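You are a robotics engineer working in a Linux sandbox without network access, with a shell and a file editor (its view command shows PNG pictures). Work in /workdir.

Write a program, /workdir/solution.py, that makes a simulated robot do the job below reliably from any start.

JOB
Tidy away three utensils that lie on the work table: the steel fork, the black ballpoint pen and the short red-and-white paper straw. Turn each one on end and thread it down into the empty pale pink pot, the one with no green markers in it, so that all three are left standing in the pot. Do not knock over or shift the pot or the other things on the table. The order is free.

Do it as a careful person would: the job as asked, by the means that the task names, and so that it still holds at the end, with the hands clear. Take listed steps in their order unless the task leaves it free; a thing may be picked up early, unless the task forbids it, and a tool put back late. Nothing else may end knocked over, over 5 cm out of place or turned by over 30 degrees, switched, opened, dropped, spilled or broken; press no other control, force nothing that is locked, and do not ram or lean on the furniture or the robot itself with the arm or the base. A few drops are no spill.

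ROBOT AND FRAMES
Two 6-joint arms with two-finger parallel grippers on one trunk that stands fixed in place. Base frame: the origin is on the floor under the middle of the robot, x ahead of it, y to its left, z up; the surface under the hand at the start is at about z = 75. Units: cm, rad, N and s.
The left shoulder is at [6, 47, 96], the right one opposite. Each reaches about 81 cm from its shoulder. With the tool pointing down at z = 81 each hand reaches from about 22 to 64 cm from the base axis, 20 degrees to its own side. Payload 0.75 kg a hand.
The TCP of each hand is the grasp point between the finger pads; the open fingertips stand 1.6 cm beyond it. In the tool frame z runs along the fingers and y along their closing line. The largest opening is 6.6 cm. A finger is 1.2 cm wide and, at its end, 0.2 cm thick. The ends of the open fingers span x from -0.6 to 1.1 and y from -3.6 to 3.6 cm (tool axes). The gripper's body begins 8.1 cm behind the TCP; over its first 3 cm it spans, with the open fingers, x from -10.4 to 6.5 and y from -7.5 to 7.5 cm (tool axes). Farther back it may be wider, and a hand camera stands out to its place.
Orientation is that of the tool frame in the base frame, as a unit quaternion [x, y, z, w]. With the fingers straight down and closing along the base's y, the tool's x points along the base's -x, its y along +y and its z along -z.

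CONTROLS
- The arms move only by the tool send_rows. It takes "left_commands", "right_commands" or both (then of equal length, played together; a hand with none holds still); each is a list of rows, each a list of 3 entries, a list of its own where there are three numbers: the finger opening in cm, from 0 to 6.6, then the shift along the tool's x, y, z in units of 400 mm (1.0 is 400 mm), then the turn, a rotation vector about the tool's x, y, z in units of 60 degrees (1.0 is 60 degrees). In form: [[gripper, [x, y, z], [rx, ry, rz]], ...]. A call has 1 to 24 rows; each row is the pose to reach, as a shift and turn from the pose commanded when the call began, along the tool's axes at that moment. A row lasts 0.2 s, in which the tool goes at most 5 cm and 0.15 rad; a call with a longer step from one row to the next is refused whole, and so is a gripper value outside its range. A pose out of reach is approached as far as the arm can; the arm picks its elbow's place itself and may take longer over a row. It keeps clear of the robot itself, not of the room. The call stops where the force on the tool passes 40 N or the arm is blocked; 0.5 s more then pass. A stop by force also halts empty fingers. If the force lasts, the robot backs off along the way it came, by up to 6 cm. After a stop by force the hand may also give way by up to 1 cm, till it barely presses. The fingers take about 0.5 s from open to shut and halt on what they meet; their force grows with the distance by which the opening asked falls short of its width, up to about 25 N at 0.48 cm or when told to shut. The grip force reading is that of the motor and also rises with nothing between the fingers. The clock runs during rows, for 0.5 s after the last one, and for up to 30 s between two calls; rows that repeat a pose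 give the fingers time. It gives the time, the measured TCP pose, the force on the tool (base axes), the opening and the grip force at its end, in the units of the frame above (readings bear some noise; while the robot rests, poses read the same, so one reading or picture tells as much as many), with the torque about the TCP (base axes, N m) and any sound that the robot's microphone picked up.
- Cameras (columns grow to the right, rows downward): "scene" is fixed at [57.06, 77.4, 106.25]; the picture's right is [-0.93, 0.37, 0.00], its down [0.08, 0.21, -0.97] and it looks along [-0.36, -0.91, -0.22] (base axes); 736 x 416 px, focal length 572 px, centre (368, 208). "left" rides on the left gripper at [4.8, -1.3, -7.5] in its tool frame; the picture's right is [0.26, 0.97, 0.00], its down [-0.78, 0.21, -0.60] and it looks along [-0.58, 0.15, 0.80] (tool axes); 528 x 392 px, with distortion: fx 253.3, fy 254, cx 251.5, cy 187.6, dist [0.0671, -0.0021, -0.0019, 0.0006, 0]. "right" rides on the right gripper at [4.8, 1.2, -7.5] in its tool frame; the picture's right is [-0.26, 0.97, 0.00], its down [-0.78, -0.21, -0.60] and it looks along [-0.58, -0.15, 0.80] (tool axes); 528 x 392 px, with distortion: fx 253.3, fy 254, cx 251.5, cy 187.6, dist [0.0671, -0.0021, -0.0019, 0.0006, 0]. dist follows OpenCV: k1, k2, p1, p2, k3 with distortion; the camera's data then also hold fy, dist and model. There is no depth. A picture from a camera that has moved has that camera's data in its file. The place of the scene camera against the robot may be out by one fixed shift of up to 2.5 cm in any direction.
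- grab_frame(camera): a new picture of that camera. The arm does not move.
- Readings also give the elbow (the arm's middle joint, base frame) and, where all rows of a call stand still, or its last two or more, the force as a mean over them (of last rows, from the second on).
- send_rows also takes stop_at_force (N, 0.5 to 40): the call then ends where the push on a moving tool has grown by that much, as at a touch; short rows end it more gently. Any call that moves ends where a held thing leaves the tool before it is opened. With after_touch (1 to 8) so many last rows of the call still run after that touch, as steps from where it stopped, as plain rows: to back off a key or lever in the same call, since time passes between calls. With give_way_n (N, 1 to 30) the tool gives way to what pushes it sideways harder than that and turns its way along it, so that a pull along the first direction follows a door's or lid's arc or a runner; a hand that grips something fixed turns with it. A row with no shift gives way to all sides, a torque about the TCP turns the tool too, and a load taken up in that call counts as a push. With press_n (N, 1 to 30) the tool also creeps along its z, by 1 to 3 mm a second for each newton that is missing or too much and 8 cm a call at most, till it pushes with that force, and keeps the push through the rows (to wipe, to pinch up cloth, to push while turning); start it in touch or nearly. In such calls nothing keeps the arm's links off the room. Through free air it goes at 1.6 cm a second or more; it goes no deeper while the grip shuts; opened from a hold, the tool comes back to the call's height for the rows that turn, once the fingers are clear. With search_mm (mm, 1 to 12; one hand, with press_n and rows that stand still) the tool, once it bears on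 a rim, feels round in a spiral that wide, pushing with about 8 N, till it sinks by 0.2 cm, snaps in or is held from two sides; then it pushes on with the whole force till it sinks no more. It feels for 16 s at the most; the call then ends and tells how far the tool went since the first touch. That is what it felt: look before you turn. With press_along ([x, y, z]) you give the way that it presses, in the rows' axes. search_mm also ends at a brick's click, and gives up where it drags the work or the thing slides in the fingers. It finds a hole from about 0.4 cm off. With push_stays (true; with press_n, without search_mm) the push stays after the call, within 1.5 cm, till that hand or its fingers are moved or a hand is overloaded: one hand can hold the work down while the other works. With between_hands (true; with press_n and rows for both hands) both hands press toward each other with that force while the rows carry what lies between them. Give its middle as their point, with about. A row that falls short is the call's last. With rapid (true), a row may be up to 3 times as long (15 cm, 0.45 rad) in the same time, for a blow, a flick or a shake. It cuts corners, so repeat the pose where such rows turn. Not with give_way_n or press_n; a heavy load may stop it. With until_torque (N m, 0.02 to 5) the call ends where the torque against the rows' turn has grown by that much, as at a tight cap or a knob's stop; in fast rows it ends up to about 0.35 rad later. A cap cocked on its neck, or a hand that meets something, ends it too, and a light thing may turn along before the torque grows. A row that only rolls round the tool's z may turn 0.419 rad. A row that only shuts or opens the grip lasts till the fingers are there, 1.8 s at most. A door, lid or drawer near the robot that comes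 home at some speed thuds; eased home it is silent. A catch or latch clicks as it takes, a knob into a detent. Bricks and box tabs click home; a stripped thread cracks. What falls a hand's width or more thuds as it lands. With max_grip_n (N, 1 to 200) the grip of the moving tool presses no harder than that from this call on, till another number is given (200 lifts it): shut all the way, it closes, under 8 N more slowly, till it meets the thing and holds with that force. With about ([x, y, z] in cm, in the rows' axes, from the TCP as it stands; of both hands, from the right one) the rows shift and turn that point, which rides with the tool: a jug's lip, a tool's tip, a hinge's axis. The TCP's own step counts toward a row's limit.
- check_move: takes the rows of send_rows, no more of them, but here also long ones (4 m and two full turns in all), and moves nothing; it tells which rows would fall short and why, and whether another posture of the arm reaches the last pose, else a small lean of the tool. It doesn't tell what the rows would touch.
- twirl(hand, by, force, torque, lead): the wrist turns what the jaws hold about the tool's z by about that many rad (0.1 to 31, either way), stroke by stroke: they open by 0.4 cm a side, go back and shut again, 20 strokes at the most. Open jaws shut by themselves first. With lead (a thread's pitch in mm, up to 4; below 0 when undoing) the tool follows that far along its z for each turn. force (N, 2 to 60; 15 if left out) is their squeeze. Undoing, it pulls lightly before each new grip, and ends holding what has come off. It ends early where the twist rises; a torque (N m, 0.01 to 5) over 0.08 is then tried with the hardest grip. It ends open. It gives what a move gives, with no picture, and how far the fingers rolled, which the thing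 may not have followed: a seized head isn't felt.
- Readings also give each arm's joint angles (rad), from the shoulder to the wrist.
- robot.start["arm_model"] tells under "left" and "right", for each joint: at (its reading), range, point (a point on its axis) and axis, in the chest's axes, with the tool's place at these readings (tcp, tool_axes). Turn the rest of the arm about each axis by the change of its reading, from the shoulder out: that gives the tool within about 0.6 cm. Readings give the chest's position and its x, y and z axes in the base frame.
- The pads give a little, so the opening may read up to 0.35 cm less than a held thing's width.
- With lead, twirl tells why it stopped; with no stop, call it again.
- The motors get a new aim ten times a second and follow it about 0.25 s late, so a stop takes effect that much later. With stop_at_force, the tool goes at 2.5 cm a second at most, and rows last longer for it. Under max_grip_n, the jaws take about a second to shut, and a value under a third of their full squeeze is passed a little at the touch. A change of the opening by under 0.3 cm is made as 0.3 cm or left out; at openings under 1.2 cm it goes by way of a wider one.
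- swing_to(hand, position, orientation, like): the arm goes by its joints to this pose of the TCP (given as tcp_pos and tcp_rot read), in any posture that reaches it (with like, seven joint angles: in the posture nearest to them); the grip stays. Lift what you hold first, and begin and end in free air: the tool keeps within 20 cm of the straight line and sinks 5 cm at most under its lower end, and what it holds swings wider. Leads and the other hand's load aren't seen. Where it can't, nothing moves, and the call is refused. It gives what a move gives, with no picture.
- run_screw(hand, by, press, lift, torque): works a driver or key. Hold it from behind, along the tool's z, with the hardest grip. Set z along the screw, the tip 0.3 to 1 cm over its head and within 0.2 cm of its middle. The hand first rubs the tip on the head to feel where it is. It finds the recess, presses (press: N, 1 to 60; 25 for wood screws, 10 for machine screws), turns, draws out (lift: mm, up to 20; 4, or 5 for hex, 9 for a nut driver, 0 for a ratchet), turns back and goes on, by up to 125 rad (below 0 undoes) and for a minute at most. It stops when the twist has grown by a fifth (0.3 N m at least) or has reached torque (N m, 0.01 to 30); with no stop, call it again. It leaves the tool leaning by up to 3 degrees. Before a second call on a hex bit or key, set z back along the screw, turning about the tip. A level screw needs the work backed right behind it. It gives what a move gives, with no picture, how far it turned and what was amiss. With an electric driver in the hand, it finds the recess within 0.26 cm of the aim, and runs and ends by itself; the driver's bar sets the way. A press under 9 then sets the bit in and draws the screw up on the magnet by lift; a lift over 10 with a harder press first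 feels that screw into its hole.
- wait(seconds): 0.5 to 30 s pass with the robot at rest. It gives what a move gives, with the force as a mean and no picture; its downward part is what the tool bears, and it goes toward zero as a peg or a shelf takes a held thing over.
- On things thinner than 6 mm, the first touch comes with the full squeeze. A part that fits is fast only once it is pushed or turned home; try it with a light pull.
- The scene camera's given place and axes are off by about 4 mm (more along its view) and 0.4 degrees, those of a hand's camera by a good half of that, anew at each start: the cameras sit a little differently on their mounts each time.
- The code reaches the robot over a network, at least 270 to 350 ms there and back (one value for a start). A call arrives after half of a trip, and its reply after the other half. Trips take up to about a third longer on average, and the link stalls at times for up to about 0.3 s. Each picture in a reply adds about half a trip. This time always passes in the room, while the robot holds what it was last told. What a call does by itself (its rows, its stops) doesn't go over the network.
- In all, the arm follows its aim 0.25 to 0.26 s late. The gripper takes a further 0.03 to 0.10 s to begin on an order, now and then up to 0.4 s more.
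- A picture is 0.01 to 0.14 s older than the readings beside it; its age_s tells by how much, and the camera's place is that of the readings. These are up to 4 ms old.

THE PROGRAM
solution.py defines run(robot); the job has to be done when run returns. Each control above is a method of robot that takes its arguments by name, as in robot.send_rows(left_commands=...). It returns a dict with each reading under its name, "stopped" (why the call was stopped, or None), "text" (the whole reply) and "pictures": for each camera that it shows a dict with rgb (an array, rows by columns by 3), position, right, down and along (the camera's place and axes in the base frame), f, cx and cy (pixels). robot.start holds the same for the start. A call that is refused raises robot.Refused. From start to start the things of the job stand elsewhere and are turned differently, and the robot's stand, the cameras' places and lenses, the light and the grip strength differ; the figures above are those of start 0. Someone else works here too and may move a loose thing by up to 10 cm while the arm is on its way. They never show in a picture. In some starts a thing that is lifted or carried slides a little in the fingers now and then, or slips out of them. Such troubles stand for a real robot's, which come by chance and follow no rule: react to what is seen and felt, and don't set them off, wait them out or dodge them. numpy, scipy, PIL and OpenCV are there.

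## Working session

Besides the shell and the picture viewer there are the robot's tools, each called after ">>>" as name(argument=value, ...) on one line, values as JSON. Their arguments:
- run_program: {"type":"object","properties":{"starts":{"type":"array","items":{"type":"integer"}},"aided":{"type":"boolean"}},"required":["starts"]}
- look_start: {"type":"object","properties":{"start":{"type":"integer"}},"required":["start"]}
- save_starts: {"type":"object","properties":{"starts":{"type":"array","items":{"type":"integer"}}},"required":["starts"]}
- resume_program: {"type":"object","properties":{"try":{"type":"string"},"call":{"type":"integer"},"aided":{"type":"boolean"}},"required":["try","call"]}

Start 0 reads:
clock: 0.0
left_tcp_pos: [39.77, 26.9, 98.34]
left_tcp_rot: [0.001, 1.0, 0.003, -0.004]
left_contact_force: [0.2, -0.5, 0.4]
left_torque: [0.0, 0.03, -0.03]
left_finger_gap: 6.6
left_gripper_force: 0.0
left_joint angles: [0.538, 0.147, 0.0, 1.644, -0.002, 1.365, 0.536]
left_elbow: [14.8, 41.79, 124.8]
right_tcp_pos: [34.82, -6.28, 96.88]
right_tcp_rot: [0.0, 1.0, -0.006, -0.003]
right_contact_force: [0.0, -1.9, -0.5]
right_torque: [0.02, -0.01, -0.04]
right_finger_gap: 6.6
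right_gripper_force: 0.0
right_joint angles: [0.955, 0.527, 0.0, 1.114, 0.0, 1.515, 0.953]
right_elbow: [17.7, -30.49, 118.9]
chest position: [-0.01, 0.01, 95.99]
chest axes: [[1.0, 0.0, 0.0], [0.0, 1.0, 0.0], [0.0, 0.0, 1.0]]
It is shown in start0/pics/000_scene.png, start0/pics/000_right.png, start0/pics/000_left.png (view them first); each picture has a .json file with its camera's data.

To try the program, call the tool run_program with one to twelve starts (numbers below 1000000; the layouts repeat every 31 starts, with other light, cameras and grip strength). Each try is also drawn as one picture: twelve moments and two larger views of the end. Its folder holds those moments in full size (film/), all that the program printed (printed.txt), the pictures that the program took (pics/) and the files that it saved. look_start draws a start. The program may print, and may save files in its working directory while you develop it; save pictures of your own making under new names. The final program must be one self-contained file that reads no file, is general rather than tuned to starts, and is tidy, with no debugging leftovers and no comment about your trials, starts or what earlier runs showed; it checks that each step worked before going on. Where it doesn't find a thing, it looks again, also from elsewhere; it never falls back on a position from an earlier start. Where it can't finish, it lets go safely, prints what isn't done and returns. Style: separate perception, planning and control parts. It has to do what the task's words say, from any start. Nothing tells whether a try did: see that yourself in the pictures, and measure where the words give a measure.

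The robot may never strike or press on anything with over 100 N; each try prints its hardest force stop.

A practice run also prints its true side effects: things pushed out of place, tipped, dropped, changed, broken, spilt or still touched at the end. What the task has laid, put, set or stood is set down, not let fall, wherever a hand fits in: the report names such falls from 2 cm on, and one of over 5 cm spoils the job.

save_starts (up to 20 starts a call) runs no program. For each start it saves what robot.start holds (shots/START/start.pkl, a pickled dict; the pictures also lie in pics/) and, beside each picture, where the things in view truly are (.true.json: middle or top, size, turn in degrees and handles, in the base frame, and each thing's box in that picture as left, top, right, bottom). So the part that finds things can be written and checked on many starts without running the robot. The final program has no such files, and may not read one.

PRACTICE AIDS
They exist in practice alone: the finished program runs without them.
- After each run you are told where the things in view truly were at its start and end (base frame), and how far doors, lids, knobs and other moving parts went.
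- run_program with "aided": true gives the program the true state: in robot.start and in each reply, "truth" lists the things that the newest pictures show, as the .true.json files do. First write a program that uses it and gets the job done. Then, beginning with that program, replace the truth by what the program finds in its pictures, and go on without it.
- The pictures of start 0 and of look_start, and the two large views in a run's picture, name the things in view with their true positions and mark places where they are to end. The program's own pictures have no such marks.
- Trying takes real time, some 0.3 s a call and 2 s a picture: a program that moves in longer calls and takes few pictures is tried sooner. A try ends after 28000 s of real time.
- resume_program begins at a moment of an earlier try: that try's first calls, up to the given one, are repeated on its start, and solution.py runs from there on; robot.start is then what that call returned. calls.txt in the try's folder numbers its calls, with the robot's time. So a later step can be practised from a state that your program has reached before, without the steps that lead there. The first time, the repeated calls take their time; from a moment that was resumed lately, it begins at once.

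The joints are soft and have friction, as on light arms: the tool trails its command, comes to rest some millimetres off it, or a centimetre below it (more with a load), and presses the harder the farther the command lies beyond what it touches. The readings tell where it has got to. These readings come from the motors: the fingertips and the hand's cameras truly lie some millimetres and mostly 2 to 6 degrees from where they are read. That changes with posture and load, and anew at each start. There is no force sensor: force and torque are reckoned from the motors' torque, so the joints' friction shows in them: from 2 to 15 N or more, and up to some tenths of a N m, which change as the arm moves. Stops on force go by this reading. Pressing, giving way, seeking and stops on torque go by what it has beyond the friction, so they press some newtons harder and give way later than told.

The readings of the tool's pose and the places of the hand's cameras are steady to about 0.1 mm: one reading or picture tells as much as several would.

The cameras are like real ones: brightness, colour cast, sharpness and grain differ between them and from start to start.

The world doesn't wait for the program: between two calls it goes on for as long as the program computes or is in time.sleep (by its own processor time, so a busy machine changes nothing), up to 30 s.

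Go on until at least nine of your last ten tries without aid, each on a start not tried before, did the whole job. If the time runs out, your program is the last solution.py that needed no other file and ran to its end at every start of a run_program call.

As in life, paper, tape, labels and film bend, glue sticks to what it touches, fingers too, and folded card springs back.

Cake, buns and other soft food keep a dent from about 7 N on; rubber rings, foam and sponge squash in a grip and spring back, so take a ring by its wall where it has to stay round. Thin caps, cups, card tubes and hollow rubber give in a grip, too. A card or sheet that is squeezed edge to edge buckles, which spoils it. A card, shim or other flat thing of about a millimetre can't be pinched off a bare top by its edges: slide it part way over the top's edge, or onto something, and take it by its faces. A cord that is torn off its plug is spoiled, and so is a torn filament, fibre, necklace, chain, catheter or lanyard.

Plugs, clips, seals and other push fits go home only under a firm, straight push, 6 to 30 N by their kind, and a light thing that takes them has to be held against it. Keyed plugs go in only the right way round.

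```bash
cd /workdir; ls -laR . | head -50; cat start0/pics/*.json; nproc; free -g; python3 -c "import cv2, scipy, numpy; print(cv2.__version__, scipy.__version__, numpy.__version__)"; pip list 2>/dev/null | head -80
```

```text
.:
total 16
drwxr-xr-x  4 agent agent 4096 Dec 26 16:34 .
drwxr-xr-x 22 root  root  4096 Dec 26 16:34 ..
drwxr-xr-x  2 agent agent 4096 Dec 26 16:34 pics
drwxr-xr-x  3 agent agent 4096 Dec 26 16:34 start0

./pics:
total 8
drwxr-xr-x 2 agent agent 4096 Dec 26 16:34 .
drwxr-xr-x 4 agent agent 4096 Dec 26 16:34 ..

./start0:
total 12
drwxr-xr-x 3 agent agent 4096 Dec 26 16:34 .
drwxr-xr-x 4 agent agent 4096 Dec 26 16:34 ..
drwxr-xr-x 2 agent agent 4096 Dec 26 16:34 pics

./start0/pics:
total 908
drwxr-xr-x 2 agent agent   4096 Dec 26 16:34 .
drwxr-xr-x 3 agent agent   4096 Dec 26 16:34 ..
-rw-r--r-- 1 agent agent    271 Jan  1  1970 000_left.json
-rw-r--r-- 1 agent agent 269480 Jan  1  1970 000_left.png
-rw-r--r-- 1 agent agent    274 Jan  1  1970 000_right.json
-rw-r--r-- 1 agent agent 253493 Jan  1  1970 000_right.png
-rw-r--r-- 1 agent agent    191 Jan  1  1970 000_scene.json
-rw-r--r-- 1 agent agent 381448 Jan  1  1970 000_scene.png
{"position": [35.01, 25.7, 105.83], "right": [-0.255, 0.9669, 0.0117], "down": [0.7816, 0.199, 0.5913], "along": [0.5693, 0.1599, -0.8064], "f": 253.3, "cx": 251.5, "cy": 187.6, "fy": 254.0, "dist": [0.0671, -0.0021, -0.0019, 0.0006, 0], "model": "radial", "age_s": 0.02}{"position": [30.16, -5.0, 104.47], "right": [0.2546, 0.967, -0.0114], "down": [0.7806, -0.1986, 0.5925], "along": [0.5708, -0.1598, -0.8054], "f": 253.3, "cx": 251.5, "cy": 187.6, "fy": 254.0, "dist": [0.0671, -0.0021, -0.0019, 0.0006, 0], "model": "radial", "age_s": 0.02}{"position": [57.06, 77.4, 106.25], "right": [-0.9296, 0.3687, 0.0], "down": [0.082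, 0.2067, -0.975], "along": [-0.3594, -0.9063, -0.2223], "f": 571.5, "cx": 368.0, "cy": 208.0, "age_s": 0.1}2
               total        used        free      shared  buff/cache   available
Mem:               3           0           3           0           0           3
Swap:              0           0           0
4.12.0 1.16.1 2.3.5
```

View /workdir/start0/pics/000_scene.png

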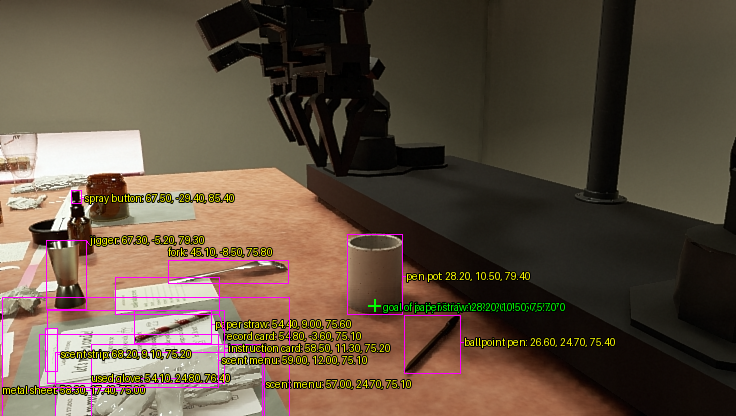

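View /workdir/start0/pics/000_right.png

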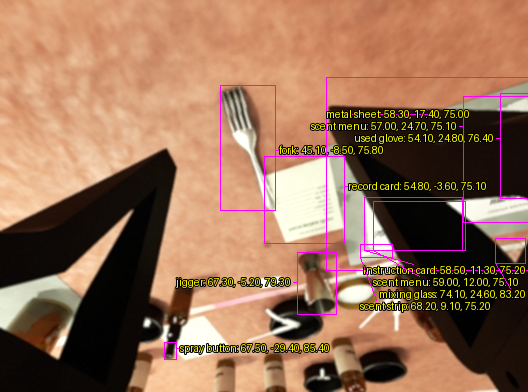

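View /workdir/start0/pics/000_left.png

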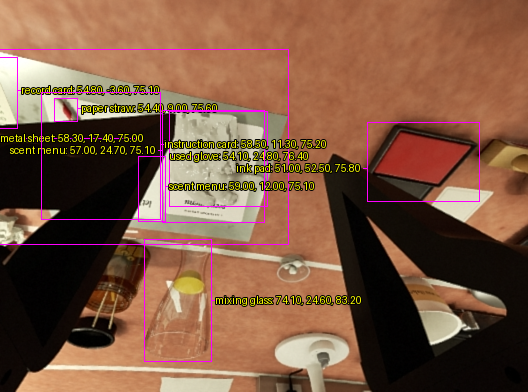

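>>> save_starts(starts=[0,1,2,3,4,5,6,7,8,9,10,11,12,13,14,15,16,17,18,19])

```text
shots/0: start.pkl, pics/000_scene.true.json, pics/000_right.true.json, pics/000_left.true.json
shots/1: start.pkl, pics/000_scene.true.json, pics/000_right.true.json, pics/000_left.true.json
shots/2: start.pkl, pics/000_scene.true.json, pics/000_right.true.json, pics/000_left.true.json
shots/3: start.pkl, pics/000_scene.true.json, pics/000_right.true.json, pics/000_left.true.json
shots/4: start.pkl, pics/000_scene.true.json, pics/000_right.true.json, pics/000_left.true.json
shots/5: start.pkl, pics/000_scene.true.json, pics/000_right.true.json, pics/000_left.true.json
shots/6: start.pkl, pics/000_scene.true.json, pics/000_right.true.json, pics/000_left.true.json
shots/7: start.pkl, pics/000_scene.true.json, pics/000_right.true.json, pics/000_left.true.json
shots/8: start.pkl, pics/000_scene.true.json, pics/000_right.true.json, pics/000_left.true.json
shots/9: start.pkl, pics/000_scene.true.json, pics/000_right.true.json, pics/000_left.true.json
shots/10: start.pkl, pics/000_scene.true.json, pics/000_right.true.json, pics/000_left.true.json
shots/11: start.pkl, pics/000_scene.true.json, pics/000_right.true.json, pics/000_left.true.json
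shots/12: start.pkl, pics/000_scene.true.json, pics/000_right.true.json, pics/000_left.true.json
shots/13: start.pkl, pics/000_scene.true.json, pics/000_right.true.json, pics/000_left.true.json
shots/14: start.pkl, pics/000_scene.true.json, pics/000_right.true.json, pics/000_left.true.json
shots/15: start.pkl, pics/000_scene.true.json, pics/000_right.true.json, pics/000_left.true.json
shots/16: start.pkl, pics/000_scene.true.json, pics/000_right.true.json, pics/000_left.true.json
shots/17: start.pkl, pics/000_scene.true.json, pics/000_right.true.json, pics/000_left.true.json
shots/18: start.pkl, pics/000_scene.true.json, pics/000_right.true.json, pics/000_left.true.json
shots/19: start.pkl, pics/000_scene.true.json, pics/000_right.true.json, pics/000_left.true.json
```

```bash
cd /workdir; ls shots/0 shots/0/pics; cat shots/0/pics/000_scene.true.json; python3 -c "
import pickle
s=pickle.load(open('shots/0/start.pkl','rb'))
for k,v in s.items():
    if k=='pictures':
        for c,p in v.items(): print(c,{a:(b if a!='rgb' else b.shape) for a,b in p.items()})
    else: print(k,':',v)
"
```

```text
shots/0:
pics
start.pkl

shots/0/pics:
000_left.json
000_left.png
000_left.true.json
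000_right.json
000_right.png
000_right.true.json
000_scene.json
000_scene.png
000_scene.true.json
{"time_s": 0.0, "things": [{"name": "fork", "centre": [45.1, -8.5, 75.8], "size": [18.2, 2.6, 1.5], "yaw": 0.0, "tilt": 0, "foot_top_z": [75.0, 76.5], "box": [168, 260, 288, 283]}, {"name": "pot", "top": [28.2, 10.5, 75.7], "size": [5.0, 5.0], "yaw": 129.0}, {"name": "ballpoint pen", "centre": [26.6, 24.7, 75.4], "size": [15.5, 0.8, 0.9], "yaw": 39.0, "tilt": 0, "foot_top_z": [75.0, 75.9], "box": [404, 315, 460, 373]}, {"name": "paper straw", "centre": [54.4, 9.0, 75.6], "size": [10.2, 0.7, 0.7], "yaw": 28.0, "tilt": 0, "foot_top_z": [75.2, 75.9], "box": [134, 310, 211, 343]}, {"name": "pen pot", "centre": [28.2, 10.5, 79.4], "size": [7.5, 7.5, 8.8], "yaw": 129.0, "tilt": 0, "foot_top_z": [75.0, 83.8], "box": [347, 234, 402, 314]}, {"name": "used glove", "centre": [54.1, 24.8, 76.4], "corners": [[61.6, 23.2, 76.0], [57.2, 32.2, 76.0], [47.2, 26.8, 76.6], [48.9, 19.6, 76.4]], "top_z": 78.3, "box": [91, 344, 264, 416]}, {"name": "scent menu", "centre": [57.0, 24.7, 75.1], "size": [12.9, 17.8, 0.0], "yaw": -88.0, "tilt": 0, "foot_top_z": [75.1, 75.1], "box": [55, 352, 262, 416]}, {"name": "record card", "centre": [54.8, -3.6, 75.1], "size": [9.5, 13.5, 0.0], "yaw": -88.0, "tilt": 1, "foot_top_z": [75.0, 75.1], "box": [115, 277, 219, 314]}, {"name": "metal sheet", "centre": [58.3, 17.4, 75.0], "size": [32.5, 24.5, 0.1], "yaw": -89.0, "tilt": 0, "foot_top_z": [75.0, 75.1], "box": [2, 297, 289, 416]}, {"name": "instruction card", "centre": [58.5, 11.3, 75.2], "size": [13.0, 17.8, 0.0], "yaw": -90.0, "tilt": 0, "foot_top_z": [75.1, 75.2], "box": [47, 310, 224, 383]}, {"name": "scent menu", "centre": [59.0, 12.0, 75.1], "size": [12.7, 17.8, 0.0], "yaw": -91.0, "tilt": 0, "foot_top_z":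 [75.1, 75.2], "box": [39, 334, 218, 387]}, {"name": "ink pad", "centre": [51.0, 52.5, 75.8], "size": [11.0, 14.4, 1.6], "yaw": -90.0, "tilt": 0, "foot_top_z": [75.0, 76.6]}, {"name": "jigger", "centre": [67.3, -5.2, 79.3], "size": [4.0, 4.0, 8.5], "yaw": -90.0, "tilt": 0, "foot_top_z": [75.0, 83.5], "box": [46, 240, 86, 309]}, {"name": "mixing glass", "centre": [74.1, 24.6, 83.2], "size": [8.5, 8.3, 16.4], "yaw": -90.0, "tilt": 0, "foot_top_z": [75.0, 91.4]}, {"name": "scent strip", "centre": [68.2, 9.1, 75.2], "size": [11.6, 1.2, 0.1], "yaw": 95.0, "tilt": 3, "foot_top_z": [75.1, 75.3], "box": [45, 328, 57, 371]}, {"name": "spray button", "centre": [67.5, -29.4, 85.4], "moves": "slides", "axis": [0.0, 0.0, -1.0], "now": -0.0, "shut_open": [0.0, 0.4], "box": [71, 190, 81, 203]}]}stopped : None
text : clock: 0.0
left_tcp_pos: [39.77, 26.9, 98.34]
left_tcp_rot: [0.001, 1.0, 0.003, -0.004]
left_contact_force: [0.2, -0.5, 0.4]
left_torque: [0.0, 0.03, -0.03]
left_finger_gap: 6.6
left_gripper_force: 0.0
left_joint angles: [0.538, 0.147, 0.0, 1.644, -0.002, 1.365, 0.536]
left_elbow: [14.8, 41.79, 124.8]
right_tcp_pos: [34.82, -6.28, 96.88]
right_tcp_rot: [0.0, 1.0, -0.006, -0.003]
right_contact_force: [0.0, -1.9, -0.5]
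right_torque: [0.02, -0.01, -0.04]
right_finger_gap: 6.6
right_gripper_force: 0.0
right_joint angles: [0.955, 0.527, 0.0, 1.114, 0.0, 1.515, 0.953]
right_elbow: [17.7, -30.49, 118.9]
chest position: [-0.01, 0.01, 95.99]
chest axes: [[1.0, 0.0, 0.0], [0.0, 1.0, 0.0], [0.0, 0.0, 1.0]]
clock : 0.0
left_tcp_pos : [39.77, 26.9, 98.34]
left_tcp_rot : [0.001, 1.0, 0.003, -0.004]
left_contact_force : [0.2, -0.5, 0.4]
left_torque : [0.0, 0.03, -0.03]
left_finger_gap : 6.6
left_gripper_force : 0.0
left_joint angles : [0.538, 0.147, 0.0, 1.644, -0.002, 1.365, 0.536]
left_elbow : [14.8, 41.79, 124.8]
right_tcp_pos : [34.82, -6.28, 96.88]
right_tcp_rot : [0.0, 1.0, -0.006, -0.003]
right_contact_force : [0.0, -1.9, -0.5]
right_torque : [0.02, -0.01, -0.04]
right_finger_gap : 6.6
right_gripper_force : 0.0
right_joint angles : [0.955, 0.527, 0.0, 1.114, 0.0, 1.515, 0.953]
right_elbow : [17.7, -30.49, 118.9]
chest position : [-0.01, 0.01, 95.99]
chest axes : [[1.0, 0.0, 0.0], [0.0, 1.0, 0.0], [0.0, 0.0, 1.0]]
scene {'position': array([ 57.06,  77.4 , 106.25]), 'right': array([-0.9296,  0.3687,  0.    ]), 'down': array([ 0.082 ,  0.2067, -0.975 ]), 'along': array([-0.3594, -0.9063, -0.2223]), 'f': 571.5, 'cx': 368.0, 'cy': 208.0, 'age_s': 0.1, 'rgb': (416, 736, 3)}
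right {'position': array([ 30.16,  -5.  , 104.47]), 'right': array([ 0.2546,  0.967 , -0.0114]), 'down': array([ 0.7806, -0.1986,  0.5925]), 'along': array([ 0.5708, -0.1598, -0.8054]), 'f': 253.3, 'cx': 251.5, 'cy': 187.6, 'fy': 254.0, 'dist': array([ 0.0671, -0.0021, -0.0019,  0.0006,  0.    ]), 'model': 'radial', 'age_s': 0.02, 'rgb': (392, 528, 3)}
left {'position': array([ 35.01,  25.7 , 105.83]), 'right': array([-0.255 ,  0.9669,  0.0117]), 'down': array([0.7816, 0.199 , 0.5913]), 'along': array([ 0.5693,  0.1599, -0.8064]), 'f': 253.3, 'cx': 251.5, 'cy': 187.6, 'fy': 254.0, 'dist': array([ 0.0671, -0.0021, -0.0019,  0.0006,  0.    ]), 'model': 'radial', 'age_s': 0.02, 'rgb': (392, 528, 3)}
arm_model : {'left': {'at': [0.53756, 0.14573, 0.0, 1.64358, -0.00192, 1.36415, 0.53547], 'range': [[-3.05433, 3.05433], [-1.81514, 1.22173], [0.0, 0.0], [0.03491, 3.10669], [-3.05433, 3.05433], [-1.8326, 2.19911], [-3.05433, 3.05433]], 'point': [[6.0, 47.0, -4.8], [6.0, 47.0, 0.0], [6.0, 47.0, 0.0], [14.8, 41.75, 28.82], [31.58, 31.76, 24.48], [39.96, 26.76, 22.31], [39.86, 26.84, 11.84]], 'axis': [[0.0, 0.0, -1.0], [0.512, 0.859, 0.0], [0.0, 0.0, 0.0], [0.512, 0.859, 0.0], [-0.8385, 0.4998, 0.2169], [0.5124, 0.8588, 0.0018], [0.0094, -0.0077, 0.9999]], 'slides': [False, False, False, False, False, False, False], 'tcp': [39.78, 26.91, 2.34], 'tool_axes': [[-1.0, 0.0016, 0.0086], [0.0017, 1.0, 0.0077], [-0.0086, 0.0077, -0.9999]]}, 'right': {'at': [0.95522, 0.52691, 0.0, 1.11422, -0.00035, 1.51442, 0.95365], 'range': [[-3.05433, 3.05433], [-1.81514, 1.22173], [0.0, 0.0], [0.03491, 3.10669], [-3.05433, 3.05433], [-1.8326, 2.19911], [-3.05433, 3.05433]], 'point': [[6.0, -47.0, -4.81], [6.0, -47.0, 0.0], [6.0, -47.0, 0.0], [17.68, -30.48, 22.94], [29.21, -14.19, 21.53], [34.97, -6.05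, 20.83], [34.89, -6.17, 10.35]], 'axis': [[0.0, 0.0, 1.0], [-0.8164, 0.5775, 0.0], [0.0, 0.0, 0.0], [-0.8164, 0.5775, 0.0], [0.5761, 0.8144, -0.0703], [-0.8164, 0.5775, -0.0004], [-0.0077, -0.0117, -0.9999]], 'slides': [False, False, False, False, False, False, False], 'tcp': [34.82, -6.28, 0.86], 'tool_axes': [[-1.0, -0.0007, 0.007], [-0.0008, 0.9999, -0.0117], [-0.0069, -0.0117, -0.9999]]}}
```

>>> save_starts(starts=[20,21,22,23,24,25,26,27,28,29,30])

```text
shots/20: start.pkl, pics/000_scene.true.json, pics/000_right.true.json, pics/000_left.true.json
shots/21: start.pkl, pics/000_scene.true.json, pics/000_right.true.json, pics/000_left.true.json
shots/22: start.pkl, pics/000_scene.true.json, pics/000_right.true.json, pics/000_left.true.json
shots/23: start.pkl, pics/000_scene.true.json, pics/000_right.true.json, pics/000_left.true.json
shots/24: start.pkl, pics/000_scene.true.json, pics/000_right.true.json, pics/000_left.true.json
shots/25: start.pkl, pics/000_scene.true.json, pics/000_right.true.json, pics/000_left.true.json
shots/26: start.pkl, pics/000_scene.true.json, pics/000_right.true.json, pics/000_left.true.json
shots/27: start.pkl, pics/000_scene.true.json, pics/000_right.true.json, pics/000_left.true.json
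shots/28: start.pkl, pics/000_scene.true.json, pics/000_right.true.json, pics/000_left.true.json
shots/29: start.pkl, pics/000_scene.true.json, pics/000_right.true.json, pics/000_left.true.json
shots/30: start.pkl, pics/000_scene.true.json, pics/000_right.true.json, pics/000_left.true.json
```

```bash
cd /workdir; cat > tool_list.py <<'E'
import json,pickle,glob,numpy as np
for s in range(31):
    try: st=pickle.load(open(f'shots/{s}/start.pkl','rb'))
    except: continue
    th={}
    for c in ['scene','left','right']:
        for t in json.load(open(f'shots/{s}/pics/000_{c}.true.json'))['things']:
            th.setdefault((t['name'],str(t.get('centre'))),t)
    print('---',s,st['left_tcp_pos'],st['right_tcp_pos'],st['chest position'],st['pictures']['scene']['position'],st['pictures']['scene']['along'],st['pictures']['scene']['f'])
    for (n,_),t in th.items():
        if n in('fork','ballpoint pen','paper straw','pen pot'): print('   ',n,t.get('centre'),t.get('size'),t.get('yaw'),t.get('tilt'),t.get('foot_top_z'))
    print('    others:',[n for (n,_) in th if n not in('fork','ballpoint pen','paper straw','pen pot','pot')])
E
python3 tool_list.py
```

```text
--- 0 [39.77, 26.9, 98.34] [34.82, -6.28, 96.88] [-0.01, 0.01, 95.99] [ 57.06  77.4  106.25] [-0.3594 -0.9063 -0.2223] 571.5
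    fork [45.1, -8.5, 75.8] [18.2, 2.6, 1.5] 0.0 0 [75.0, 76.5]
    ballpoint pen [26.6, 24.7, 75.4] [15.5, 0.8, 0.9] 39.0 0 [75.0, 75.9]
    paper straw [54.4, 9.0, 75.6] [10.2, 0.7, 0.7] 28.0 0 [75.2, 75.9]
    pen pot [28.2, 10.5, 79.4] [7.5, 7.5, 8.8] 129.0 0 [75.0, 83.8]
    others: ['used glove', 'scent menu', 'record card', 'metal sheet', 'instruction card', 'scent menu', 'ink pad', 'jigger', 'mixing glass', 'scent strip', 'spray button']
--- 1 [40.52, 30.82, 102.58] [28.91, -2.16, 106.37] [-0.01, 0.01, 96.01] [100.09  -9.74 121.98] [-0.834   0.2543 -0.4896] 515.3
    fork [45.1, -3.5, 75.8] [18.2, 2.6, 1.5] 0.0 0 [75.0, 76.5]
    ballpoint pen [30.9, 38.4, 75.4] [15.5, 0.8, 0.9] -63.0 0 [75.0, 75.9]
    paper straw [58.0, 12.3, 75.6] [10.2, 0.7, 0.7] 174.0 0 [75.2, 75.9]
    pen pot [34.0, 10.4, 79.4] [7.5, 7.5, 8.8] 180.0 0 [75.0, 83.8]
    others: ['used glove', 'scent menu', 'metal sheet', 'instruction card', 'scent menu', 'ink pad', 'mixing glass', 'record card', 'scent strip', 'wick']
--- 2 [37.45, 42.87, 100.44] [35.32, -1.83, 99.25] [0.01, -0.01, 96.01] [118.65 -56.49 114.06] [-0.7837  0.5729 -0.2398] 571.5
    fork [45.1, -8.5, 75.8] [18.2, 2.6, 1.5] 0.0 0 [75.0, 76.5]
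    ballpoint pen [34.1, 39.7, 75.4] [15.5, 0.8, 0.9] -61.0 0 [75.0, 75.9]
    paper straw [57.0, 15.8, 75.6] [10.2, 0.7, 0.7] 16.0 0 [75.2, 76.0]
    pen pot [27.0, 16.5, 79.4] [7.5, 7.5, 8.8] 3.0 0 [75.0, 83.8]
    others: ['ink pad', 'record card', 'rubber stamp', 'used glove', 'instruction card', 'scent menu', 'scent menu', 'dial', 'jigger', 'gift card', 'metal sheet']
--- 3 [34.99, 36.65, 103.58] [28.88, -2.54, 104.95] [0.01, 0.0, 96.0] [100.4   -8.41 117.79] [-0.8655  0.2637 -0.426 ] 562.4
    fork [45.1, -3.5, 75.8] [18.2, 2.6, 1.5] 0.0 0 [75.0, 76.5]
    ballpoint pen [30.1, 43.4, 75.4] [15.5, 0.8, 0.9] 7.0 0 [75.0, 75.9]
    paper straw [54.0, 15.9, 75.6] [10.2, 0.7, 0.7] -150.0 0 [75.2, 76.0]
    pen pot [37.9, 4.2, 79.4] [7.5, 7.5, 8.8] 90.0 0 [75.0, 83.8]
    others: ['used glove', 'scent menu', 'ink pad', 'metal sheet', 'record card', 'instruction card', 'scent menu', 'rubber stamp']
--- 4 [43.8, 38.87, 98.27] [34.72, -6.78, 99.85] [0.01, 0.01, 96.02] [ 94.73 -26.93 121.71] [-0.7548  0.4497 -0.4776] 549.7
    fork [45.1, -8.5, 75.8] [18.2, 2.6, 1.5] 0.0 0 [75.0, 76.5]
    ballpoint pen [35.6, 34.3, 75.4] [15.5, 0.8, 0.9] 178.0 0 [75.0, 75.9]
    paper straw [60.4, 12.4, 75.6] [10.2, 0.7, 0.7] 64.0 0 [75.2, 76.0]
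    pen pot [28.4, 0.6, 79.4] [7.5, 7.5, 8.8] 109.0 0 [75.0, 83.8]
    others: ['ink pad', 'used glove', 'scent menu', 'record card', 'rubber stamp', 'metal sheet', 'gift card', 'mixing glass', 'putty lump', 'putty lump', 'portion cup']
--- 5 [32.89, 38.79, 105.22] [28.91, -0.83, 94.11] [-0.0, -0.0, 96.0] [ 76.06 -45.77 113.76] [-0.5767  0.7298 -0.3671] 547.3
    fork [45.1, -3.5, 75.8] [18.2, 2.6, 1.5] 0.0 0 [75.0, 76.5]
    ballpoint pen [35.0, 41.1, 75.4] [15.5, 0.8, 0.9] 9.0 0 [75.0, 75.9]
    paper straw [55.9, 16.1, 75.6] [10.2, 0.7, 0.7] -165.0 0 [75.2, 75.9]
    pen pot [37.9, 14.2, 79.4] [7.5, 7.5, 8.8] 69.0 0 [75.0, 83.8]
    others: ['record card', 'used glove', 'ink pad', 'instruction card', 'scent menu', 'scent menu', 'jigger', 'rubber stamp', 'metal sheet']
--- 6 [32.94, 12.82, 100.14] [35.8, -21.67, 104.15] [0.01, 0.01, 96.01] [ 33.54  69.79 115.8 ] [-0.1037 -0.9313 -0.3491] 571.5
    fork [45.1, -18.5, 75.8] [18.2, 2.6, 1.5] 0.0 0 [75.0, 76.5]
    ballpoint pen [26.8, 10.2, 75.4] [15.5, 0.8, 0.9] 145.0 0 [75.0, 75.9]
    paper straw [53.1, -0.9, 75.6] [10.2, 0.7, 0.7] -46.0 0 [75.2, 76.0]
    pen pot [24.7, -3.8, 79.4] [7.5, 7.5, 8.8] -131.0 0 [75.0, 83.8]
    others: ['used glove', 'scent menu', 'record card', 'metal sheet', 'instruction card', 'scent menu', 'spray button', 'ink pad', 'jigger', 'spray head']
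--- 7 [37.39, 30.7, 104.99] [35.17, -3.8, 98.35] [-0.0, 0.01, 96.0] [ 74.41  76.85 113.27] [-0.4981 -0.8065 -0.3185] 571.5
    fork [45.1, -3.5, 75.8] [18.2, 2.6, 1.5] 0.0 0 [75.0, 76.5]
    ballpoint pen [22.7, 29.8, 75.4] [15.5, 0.8, 0.9] -125.0 0 [75.0, 75.9]
    paper straw [63.3, 14.9, 75.6] [10.2, 0.7, 0.7] 124.0 0 [75.2, 76.0]
    pen pot [35.6, 18.8, 79.4] [7.5, 7.5, 8.8] -18.0 0 [75.0, 83.8]
    others: ['record card', 'used glove', 'scent menu', 'metal sheet', 'jigger', 'instruction card', 'scent menu', 'spray button', 'spray head', 'ink pad', 'wipe sachet']
--- 8 [37.69, 18.09, 100.31] [33.66, -10.83, 99.95] [0.0, 0.01, 95.99] [106.43  -6.56 108.42] [-0.9454  0.1144 -0.3051] 528.3
    fork [45.1, -13.5, 75.8] [18.2, 2.6, 1.5] 0.0 0 [75.0, 76.5]
    ballpoint pen [37.0, 16.1, 75.4] [15.5, 0.8, 0.9] 41.0 0 [75.0, 75.9]
    paper straw [58.7, 4.9, 75.6] [10.2, 0.7, 0.7] 48.0 0 [75.2, 76.0]
    pen pot [24.3, 2.6, 79.4] [7.5, 7.5, 8.8] 100.0 0 [75.0, 83.8]
    others: ['used glove', 'scent menu', 'record card', 'metal sheet', 'instruction card', 'scent menu', 'ink pad', 'jigger', 'mixing glass', 'scent strip', 'spray button']
--- 9 [36.95, 19.64, 99.46] [33.63, -11.03, 101.57] [0.01, -0.02, 95.98] [ 94.03 -39.72 113.62] [-0.7278  0.5938 -0.3431] 571.5
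    fork [45.1, -8.5, 75.8] [18.2, 2.6, 1.5] 0.0 0 [75.0, 76.5]
    ballpoint pen [38.1, 20.0, 75.4] [15.5, 0.8, 0.9] -154.0 0 [75.0, 75.9]
    paper straw [62.3, 12.1, 75.6] [10.2, 0.7, 0.7] -46.0 0 [75.2, 76.0]
    pen pot [28.7, 3.3, 79.4] [7.5, 7.5, 8.8] 96.0 0 [75.0, 83.8]
    others: ['used glove', 'scent menu', 'metal sheet', 'instruction card', 'scent menu', 'record card', 'scent strip', 'jigger', 'mixing glass', 'spray button', 'ink pad']
--- 10 [28.77, -2.68, 93.99] [30.19, -35.75, 104.31] [-0.02, -0.01, 96.02] [ 98.34  13.3  123.04] [-0.8431 -0.3218 -0.4309] 571.5
    fork [25.9, -37.9, 75.8] [18.2, 2.6, 1.5] -45.0 0 [75.0, 76.5]
    ballpoint pen [39.2, 5.1, 75.4] [15.5, 0.8, 0.9] 17.0 0 [75.0, 75.9]
    paper straw [50.9, -35.2, 75.6] [10.2, 0.7, 0.7] -107.0 0 [75.2, 76.0]
    pen pot [22.8, -23.3, 79.4] [7.5, 7.5, 8.8] -6.0 0 [75.0, 83.8]
    others: ['record card', 'jigger', 'instruction card', 'scent menu', 'used glove', 'metal sheet', 'spray button', 'scent strip', 'crumpled tissue', 'wipe sachet', 'spray head']
--- 11 [40.1, 27.15, 102.5] [35.33, -1.48, 97.32] [-0.01, -0.03, 96.0] [ 86.86  60.38 109.26] [-0.6472 -0.6991 -0.3039] 553.2
    fork [50.1, -3.5, 75.8] [18.2, 2.6, 1.5] 0.0 0 [75.0, 76.5]
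    ballpoint pen [38.5, 26.3, 75.4] [15.5, 0.8, 0.9] 160.0 0 [75.0, 75.9]
    paper straw [58.8, 17.7, 75.6] [10.2, 0.7, 0.7] -84.0 0 [75.2, 76.0]
    pen pot [34.4, 9.5, 79.4] [7.5, 7.5, 8.8] 172.0 0 [75.0, 83.8]
    others: ['used glove', 'record card', 'scent menu', 'metal sheet', 'instruction card', 'scent menu', 'jigger', 'ink pad', 'mixing glass']
--- 12 [41.22, 29.64, 101.04] [34.15, -9.16, 98.29] [0.0, 0.0, 96.02] [106.59  -4.09 114.69] [-0.9079  0.1491 -0.3918] 513.4
    fork [45.1, -13.5, 75.8] [18.2, 2.6, 1.5] 0.0 0 [75.0, 76.5]
    ballpoint pen [36.1, 24.3, 75.4] [15.5, 0.8, 0.9] 72.0 0 [75.0, 75.9]
    paper straw [59.5, 6.4, 75.6] [10.2, 0.7, 0.7] -35.0 0 [75.2, 76.0]
    pen pot [32.2, 5.8, 79.4] [7.5, 7.5, 8.8] -48.0 0 [75.0, 83.8]
    others: ['used glove', 'record card', 'scent menu', 'ink pad', 'metal sheet', 'instruction card', 'rubber stamp', 'scent menu', 'jigger', 'mixing glass', 'putty lump']
--- 13 [39.51, 39.79, 99.84] [35.14, -4.35, 100.38] [0.02, 0.01, 95.99] [105.06  23.96 119.58] [-0.893  -0.0977 -0.4394] 521.4
    fork [45.1, -3.5, 75.8] [18.2, 2.6, 1.5] 0.0 0 [75.0, 76.5]
    ballpoint pen [39.0, 36.0, 75.4] [15.5, 0.8, 0.9] -69.0 0 [75.0, 75.9]
    paper straw [56.3, 15.0, 75.6] [10.2, 0.7, 0.7] -176.0 0 [75.2, 75.9]
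    pen pot [27.7, 6.7, 79.4] [7.5, 7.5, 8.8] 100.0 0 [75.0, 83.8]
    others: ['used glove', 'ink pad', 'scent menu', 'record card', 'metal sheet', 'rubber stamp', 'scent menu', 'instruction card', 'jigger', 'mixing glass', 'spray button']
--- 14 [35.63, 36.54, 100.46] [34.88, -6.01, 97.4] [0.02, 0.01, 96.01] [ 99.79  95.12 136.8 ] [-0.5191 -0.739  -0.4294] 571.5
    fork [50.1, -3.5, 75.8] [18.2, 2.6, 1.5] 0.0 0 [75.0, 76.5]
    ballpoint pen [39.2, 30.3, 75.4] [15.5, 0.8, 0.9] 55.0 0 [75.0, 75.9]
    paper straw [64.6, 17.4, 75.6] [10.2, 0.7, 0.7] 125.0 0 [75.2, 76.0]
    pen pot [27.3, 12.4, 79.4] [7.5, 7.5, 8.8] -4.0 0 [75.0, 83.8]
    others: ['used glove', 'record card', 'scent menu', 'ink pad', 'metal sheet', 'rubber stamp', 'instruction card', 'jigger', 'scent menu', 'spray button', 'spray head']
--- 15 [38.03, 34.28, 106.59] [28.98, -1.4, 100.67] [0.0, 0.02, 95.98] [106.64  -0.27 116.26] [-0.9042  0.1503 -0.3998] 536.0
    fork [45.1, -3.5, 75.8] [18.2, 2.6, 1.5] 0.0 0 [75.0, 76.5]
    ballpoint pen [35.3, 33.9, 75.4] [15.5, 0.8, 0.9] -128.0 0 [75.0, 75.9]
    paper straw [58.9, 17.6, 75.6] [10.2, 0.7, 0.7] -137.0 0 [75.2, 76.0]
    pen pot [34.4, 18.9, 79.4] [7.5, 7.5, 8.8] 14.0 0 [75.0, 83.8]
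    others: ['used glove', 'record card', 'scent menu', 'metal sheet', 'ink pad', 'instruction card', 'scent menu', 'mixing glass', 'jigger']
--- 16 [37.4, 29.57, 102.91] [34.67, -7.17, 97.14] [-0.02, -0.01, 96.0] [111.95  19.24 117.56] [-0.8963 -0.105  -0.4308] 517.5
    fork [50.1, -8.5, 75.8] [18.2, 2.6, 1.5] 0.0 0 [75.0, 76.5]
    ballpoint pen [34.3, 32.1, 75.4] [15.5, 0.8, 0.9] -65.0 0 [75.0, 75.9]
    paper straw [65.0, 11.4, 75.6] [10.2, 0.7, 0.7] -22.0 0 [75.2, 76.0]
    pen pot [42.5, 2.7, 79.4] [7.5, 7.5, 8.8] -28.0 0 [75.0, 83.8]
    others: ['record card', 'used glove', 'scent menu', 'ink pad', 'metal sheet', 'instruction card', 'scent menu', 'jigger', 'rubber stamp']
--- 17 [28.84, -2.3, 96.98] [32.03, -44.94, 107.04] [-0.03, 0.0, 95.98] [ 61.65  47.06 115.37] [-0.4923 -0.7886 -0.3685] 571.5
    fork [25.9, -37.9, 75.8] [18.2, 2.6, 1.5] -45.0 0 [75.0, 76.5]
    ballpoint pen [33.9, -3.5, 75.4] [15.5, 0.8, 0.9] -107.0 0 [75.0, 75.9]
    paper straw [44.4, -33.8, 75.6] [10.2, 0.7, 0.7] -32.0 0 [75.2, 75.9]
    pen pot [35.5, -20.9, 79.4] [7.5, 7.5, 8.8] -166.0 0 [75.0, 83.8]
    others: ['jigger', 'spray button', 'record card', 'spray head', 'wipe sachet', 'crumpled tissue', 'spray bottle', 'instruction card', 'scent menu', 'scent strip', 'used glove']
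--- 18 [32.16, 14.77, 103.16] [43.14, -74.62, 93.47] [-0.0, -0.0, 96.0] [118.47  -1.7  128.05] [-0.848  -0.2263 -0.4792] 571.5
    fork [45.1, -13.5, 75.8] [18.2, 2.6, 1.5] 0.0 0 [75.0, 76.5]
    ballpoint pen [37.6, 16.5, 75.4] [15.5, 0.8, 0.9] -89.0 0 [75.0, 75.9]
    paper straw [59.2, 4.2, 75.6] [10.2, 0.7, 0.7] -45.0 0 [75.2, 76.0]
    pen pot [30.6, 11.5, 79.4] [7.5, 7.5, 8.8] 89.0 0 [75.0, 83.8]
    others: ['metal sheet', 'candle jar', 'used glove', 'scent strip', 'scent strip', 'scent menu', 'metal sheet', 'instruction card', 'scent strip', 'scent menu', 'scent strip']
--- 19 [38.91, 34.83, 98.09] [35.16, -4.28, 101.2] [-0.02, 0.01, 95.99] [ 83.94 -42.18 117.13] [-0.6495  0.6317 -0.4232] 543.3
    fork [45.1, -8.5, 75.8] [18.2, 2.6, 1.5] 0.0 0 [75.0, 76.5]
    ballpoint pen [27.6, 26.3, 75.4] [15.5, 0.8, 0.9] 144.0 0 [75.0, 75.9]
    paper straw [58.7, 12.1, 75.6] [10.2, 0.7, 0.7] 177.0 0 [75.2, 75.9]
    pen pot [26.1, 7.6, 79.4] [7.5, 7.5, 8.8] 51.0 0 [75.0, 83.8]
    others: ['used glove', 'ink pad', 'scent menu', 'record card', 'metal sheet', 'rubber stamp', 'instruction card', 'scent menu', 'jigger', 'mixing glass', 'gift card']
--- 20 [45.59, 33.09, 98.95] [38.24, -63.56, 100.71] [0.0, 0.01, 96.0] [ 96.26 -81.21 112.08] [-0.7023  0.6759 -0.2235] 571.5
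    fork [50.1, -3.5, 75.8] [18.2, 2.6, 1.5] 0.0 0 [75.0, 76.5]
    ballpoint pen [27.8, 27.7, 75.4] [15.5, 0.8, 0.9] 172.0 0 [75.0, 75.9]
    paper straw [59.9, 14.6, 75.6] [10.2, 0.7, 0.7] 170.0 0 [75.2, 75.9]
    pen pot [44.6, 11.9, 79.4] [7.5, 7.5, 8.8] -7.0 0 [75.0, 83.8]
    others: ['used glove', 'scent menu', 'metal sheet', 'scent menu', 'instruction card', 'ink pad', 'metal sheet', 'mixing glass', 'candle jar', 'scent strip', 'rubber stamp']
--- 21 [35.97, 21.39, 104.02] [34.65, -7.27, 101.15] [-0.01, 0.01, 95.99] [ 34.72  80.52 116.55] [ 0.0043 -0.9338 -0.3578] 571.5
    fork [45.1, -8.5, 75.8] [18.2, 2.6, 1.5] 0.0 0 [75.0, 76.5]
    ballpoint pen [32.8, 21.5, 75.4] [15.5, 0.8, 0.9] 20.0 0 [75.0, 75.9]
    paper straw [62.3, 14.3, 75.6] [10.2, 0.7, 0.7] -159.0 0 [75.2, 76.0]
    pen pot [27.5, 6.8, 79.4] [7.5, 7.5, 8.8] -180.0 0 [75.0, 83.8]
    others: ['used glove', 'record card', 'scent menu', 'metal sheet', 'instruction card', 'scent menu', 'jigger', 'spray button', 'spray head', 'mixing glass', 'ink pad']
--- 22 [37.26, 31.03, 104.39] [35.17, -3.85, 97.03] [0.01, 0.01, 96.02] [104.35 -72.71 129.5 ] [-0.6089  0.6997 -0.3737] 571.5
    fork [45.1, -8.5, 75.8] [18.2, 2.6, 1.5] 0.0 0 [75.0, 76.5]
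    ballpoint pen [27.3, 30.7, 75.4] [15.5, 0.8, 0.9] -10.0 0 [75.0, 75.9]
    paper straw [62.5, 12.1, 75.6] [10.2, 0.7, 0.7] 133.0 0 [75.2, 76.0]
    pen pot [37.4, 11.2, 79.4] [7.5, 7.5, 8.8] -112.0 0 [75.0, 83.8]
    others: ['record card', 'used glove', 'instruction card', 'scent menu', 'scent menu', 'jigger', 'ink pad', 'metal sheet', 'scent strip', 'spray button', 'rubber stamp']
--- 23 [40.63, 28.88, 101.2] [34.46, -8.18, 102.56] [0.02, -0.02, 96.01] [ 98.93 -34.89 103.5 ] [-0.8035  0.5532 -0.2199] 571.5
    fork [45.1, -8.5, 75.8] [18.2, 2.6, 1.5] 0.0 0 [75.0, 76.5]
    ballpoint pen [28.9, 22.4, 75.4] [15.5, 0.8, 0.9] 110.0 0 [75.0, 75.9]
    paper straw [61.2, 15.0, 75.6] [10.2, 0.7, 0.7] 168.0 0 [75.2, 76.0]
    pen pot [27.6, 2.0, 79.4] [7.5, 7.5, 8.8] 122.0 0 [75.0, 83.8]
    others: ['used glove', 'scent menu', 'metal sheet', 'record card', 'ink pad', 'scent menu', 'instruction card', 'mixing glass', 'jigger', 'rubber stamp', 'spray button']
--- 24 [32.85, 13.3, 103.09] [27.95, -7.67, 105.37] [0.01, -0.01, 95.99] [ 59.91 -62.92 116.17] [-0.3395  0.8534 -0.3955] 569.7
    fork [45.1, -13.5, 75.8] [18.2, 2.6, 1.5] 0.0 0 [75.0, 76.5]
    ballpoint pen [34.2, 20.0, 75.4] [15.5, 0.8, 0.9] 96.0 0 [75.0, 75.9]
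    paper straw [61.9, 7.6, 75.6] [10.2, 0.7, 0.7] 126.0 0 [75.2, 76.0]
    pen pot [28.3, -4.7, 79.4] [7.5, 7.5, 8.8] -61.0 0 [75.0, 83.8]
    others: ['used glove', 'scent menu', 'metal sheet', 'instruction card', 'scent menu', 'record card']
--- 25 [35.41, 22.3, 104.92] [33.96, -9.82, 102.86] [0.01, 0.01, 96.0] [ 67.84 -61.82 103.28] [-0.4482  0.8647 -0.227 ] 571.5
    fork [45.1, -13.5, 75.8] [18.2, 2.6, 1.5] 0.0 0 [75.0, 76.5]
    ballpoint pen [28.4, 26.9, 75.4] [15.5, 0.8, 0.9] 9.0 0 [75.0, 75.9]
    paper straw [57.6, 5.1, 75.6] [10.2, 0.7, 0.7] -134.0 0 [75.2, 76.0]
    pen pot [33.4, -2.3, 79.4] [7.5, 7.5, 8.8] 28.0 0 [75.0, 83.8]
    others: ['used glove', 'record card', 'scent menu', 'metal sheet', 'instruction card', 'scent menu', 'ink pad', 'jigger', 'spray button']
--- 26 [36.58, 32.18, 107.28] [38.31, -62.98, 92.8] [-0.0, -0.02, 95.99] [118.06 -25.46 122.82] [-0.9128  0.0968 -0.3967] 535.6
    fork [45.1, -8.5, 75.8] [18.2, 2.6, 1.5] 0.0 0 [75.0, 76.5]
    ballpoint pen [37.8, 28.1, 75.4] [15.5, 0.8, 0.9] -171.0 0 [75.0, 75.9]
    paper straw [58.6, 13.4, 75.6] [10.2, 0.7, 0.7] 17.0 0 [75.2, 76.0]
    pen pot [22.7, 15.2, 79.4] [7.5, 7.5, 8.8] -75.0 0 [75.0, 83.8]
    others: ['metal sheet', 'candle jar', 'used glove', 'scent strip', 'scent menu', 'ink pad', 'scent strip', 'metal sheet', 'scent strip', 'scent strip', 'scent strip']
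--- 27 [40.25, 42.28, 104.7] [35.3, -1.56, 96.31] [-0.02, -0.01, 95.98] [ 85.64  67.68 106.7 ] [-0.6526 -0.719  -0.239 ] 571.5
    fork [45.1, -8.5, 75.8] [18.2, 2.6, 1.5] 0.0 0 [75.0, 76.5]
    ballpoint pen [34.1, 33.6, 75.4] [15.5, 0.8, 0.9] 94.0 0 [75.0, 75.9]
    paper straw [53.5, 12.3, 75.6] [10.2, 0.7, 0.7] 87.0 0 [75.2, 76.0]
    pen pot [34.6, 15.4, 79.4] [7.5, 7.5, 8.8] -155.0 0 [75.0, 83.8]
    others: ['record card', 'ink pad', 'instruction card', 'scent menu', 'rubber stamp', 'used glove', 'metal sheet', 'jigger', 'scent menu', 'dial', 'gift card']
--- 28 [36.48, 42.17, 104.72] [28.84, -2.49, 101.18] [0.0, 0.01, 96.01] [106.46   5.48 113.09] [-0.9355  0.1078 -0.3364] 571.5
    fork [45.1, -8.5, 75.8] [18.2, 2.6, 1.5] 0.0 0 [75.0, 76.5]
    ballpoint pen [32.4, 39.4, 75.4] [15.5, 0.8, 0.9] 129.0 0 [75.0, 75.9]
    paper straw [53.9, 10.4, 75.6] [10.2, 0.7, 0.7] 73.0 0 [75.2, 76.0]
    pen pot [26.9, 17.9, 79.4] [7.5, 7.5, 8.8] 56.0 0 [75.0, 83.8]
    others: ['ink pad', 'rubber stamp', 'record card', 'used glove', 'scent menu', 'dial', 'gift card', 'instruction card', 'kitchen timer', 'scent menu', 'metal sheet']
--- 29 [45.98, 36.4, 103.58] [28.71, -3.94, 106.52] [-0.0, 0.01, 95.99] [106.16   0.67 114.15] [-0.908   0.1714 -0.3822] 535.7
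    fork [45.1, -8.5, 75.8] [18.2, 2.6, 1.5] 0.0 0 [75.0, 76.5]
    ballpoint pen [32.7, 26.4, 75.4] [15.5, 0.8, 0.9] -158.0 0 [75.0, 75.9]
    paper straw [58.1, 15.5, 75.6] [10.2, 0.7, 0.7] 175.0 0 [75.2, 76.0]
    pen pot [38.5, 4.8, 79.4] [7.5, 7.5, 8.8] 178.0 0 [75.0, 83.8]
    others: ['used glove', 'ink pad', 'scent menu', 'metal sheet', 'rubber stamp', 'mixing glass', 'putty lump', 'scent menu', 'putty lump', 'instruction card', 'portion cup']
--- 30 [35.18, 4.42, 102.68] [40.35, -33.24, 102.19] [-0.01, -0.01, 96.01] [106.85  -9.95 121.9 ] [-8.861e-01  3.000e-04 -4.635e-01] 567.0
    fork [33.0, -30.8, 75.8] [18.2, 2.6, 1.5] -45.0 0 [75.0, 76.5]
    ballpoint pen [47.6, 8.9, 75.4] [15.5, 0.8, 0.9] 178.0 0 [75.0, 75.9]
    paper straw [57.1, -29.1, 75.6] [10.2, 0.7, 0.7] -137.0 0 [75.2, 76.0]
    pen pot [37.3, -3.3, 79.4] [7.5, 7.5, 8.8] -19.0 0 [75.0, 83.8]
    others: ['record card', 'jigger', 'instruction card', 'scent menu', 'spray button', 'crumpled tissue', 'wipe sachet', 'scent strip', 'spray head', 'metal sheet', 'scent strip']
```

```bash
cd /workdir; mkdir -p v; python3 -c "
import cv2,numpy as np
for k in range(0,31,6):
    ims=[]
    for s in range(k,k+6):
        im=cv2.imread(f'shots/{s}/pics/000_scene.png') if s<31 else np.zeros((416,736,3),np.uint8)
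        cv2.putText(im,str(s),(5,25),0,0.9,(0,255,0),2)
        ims.append(im)
    cv2.imwrite(f'v/sc{k}.png',np.vstack([np.hstack(ims[i:i+2]) for i in (0,2,4)]))
"
```

```text
(no output)
```

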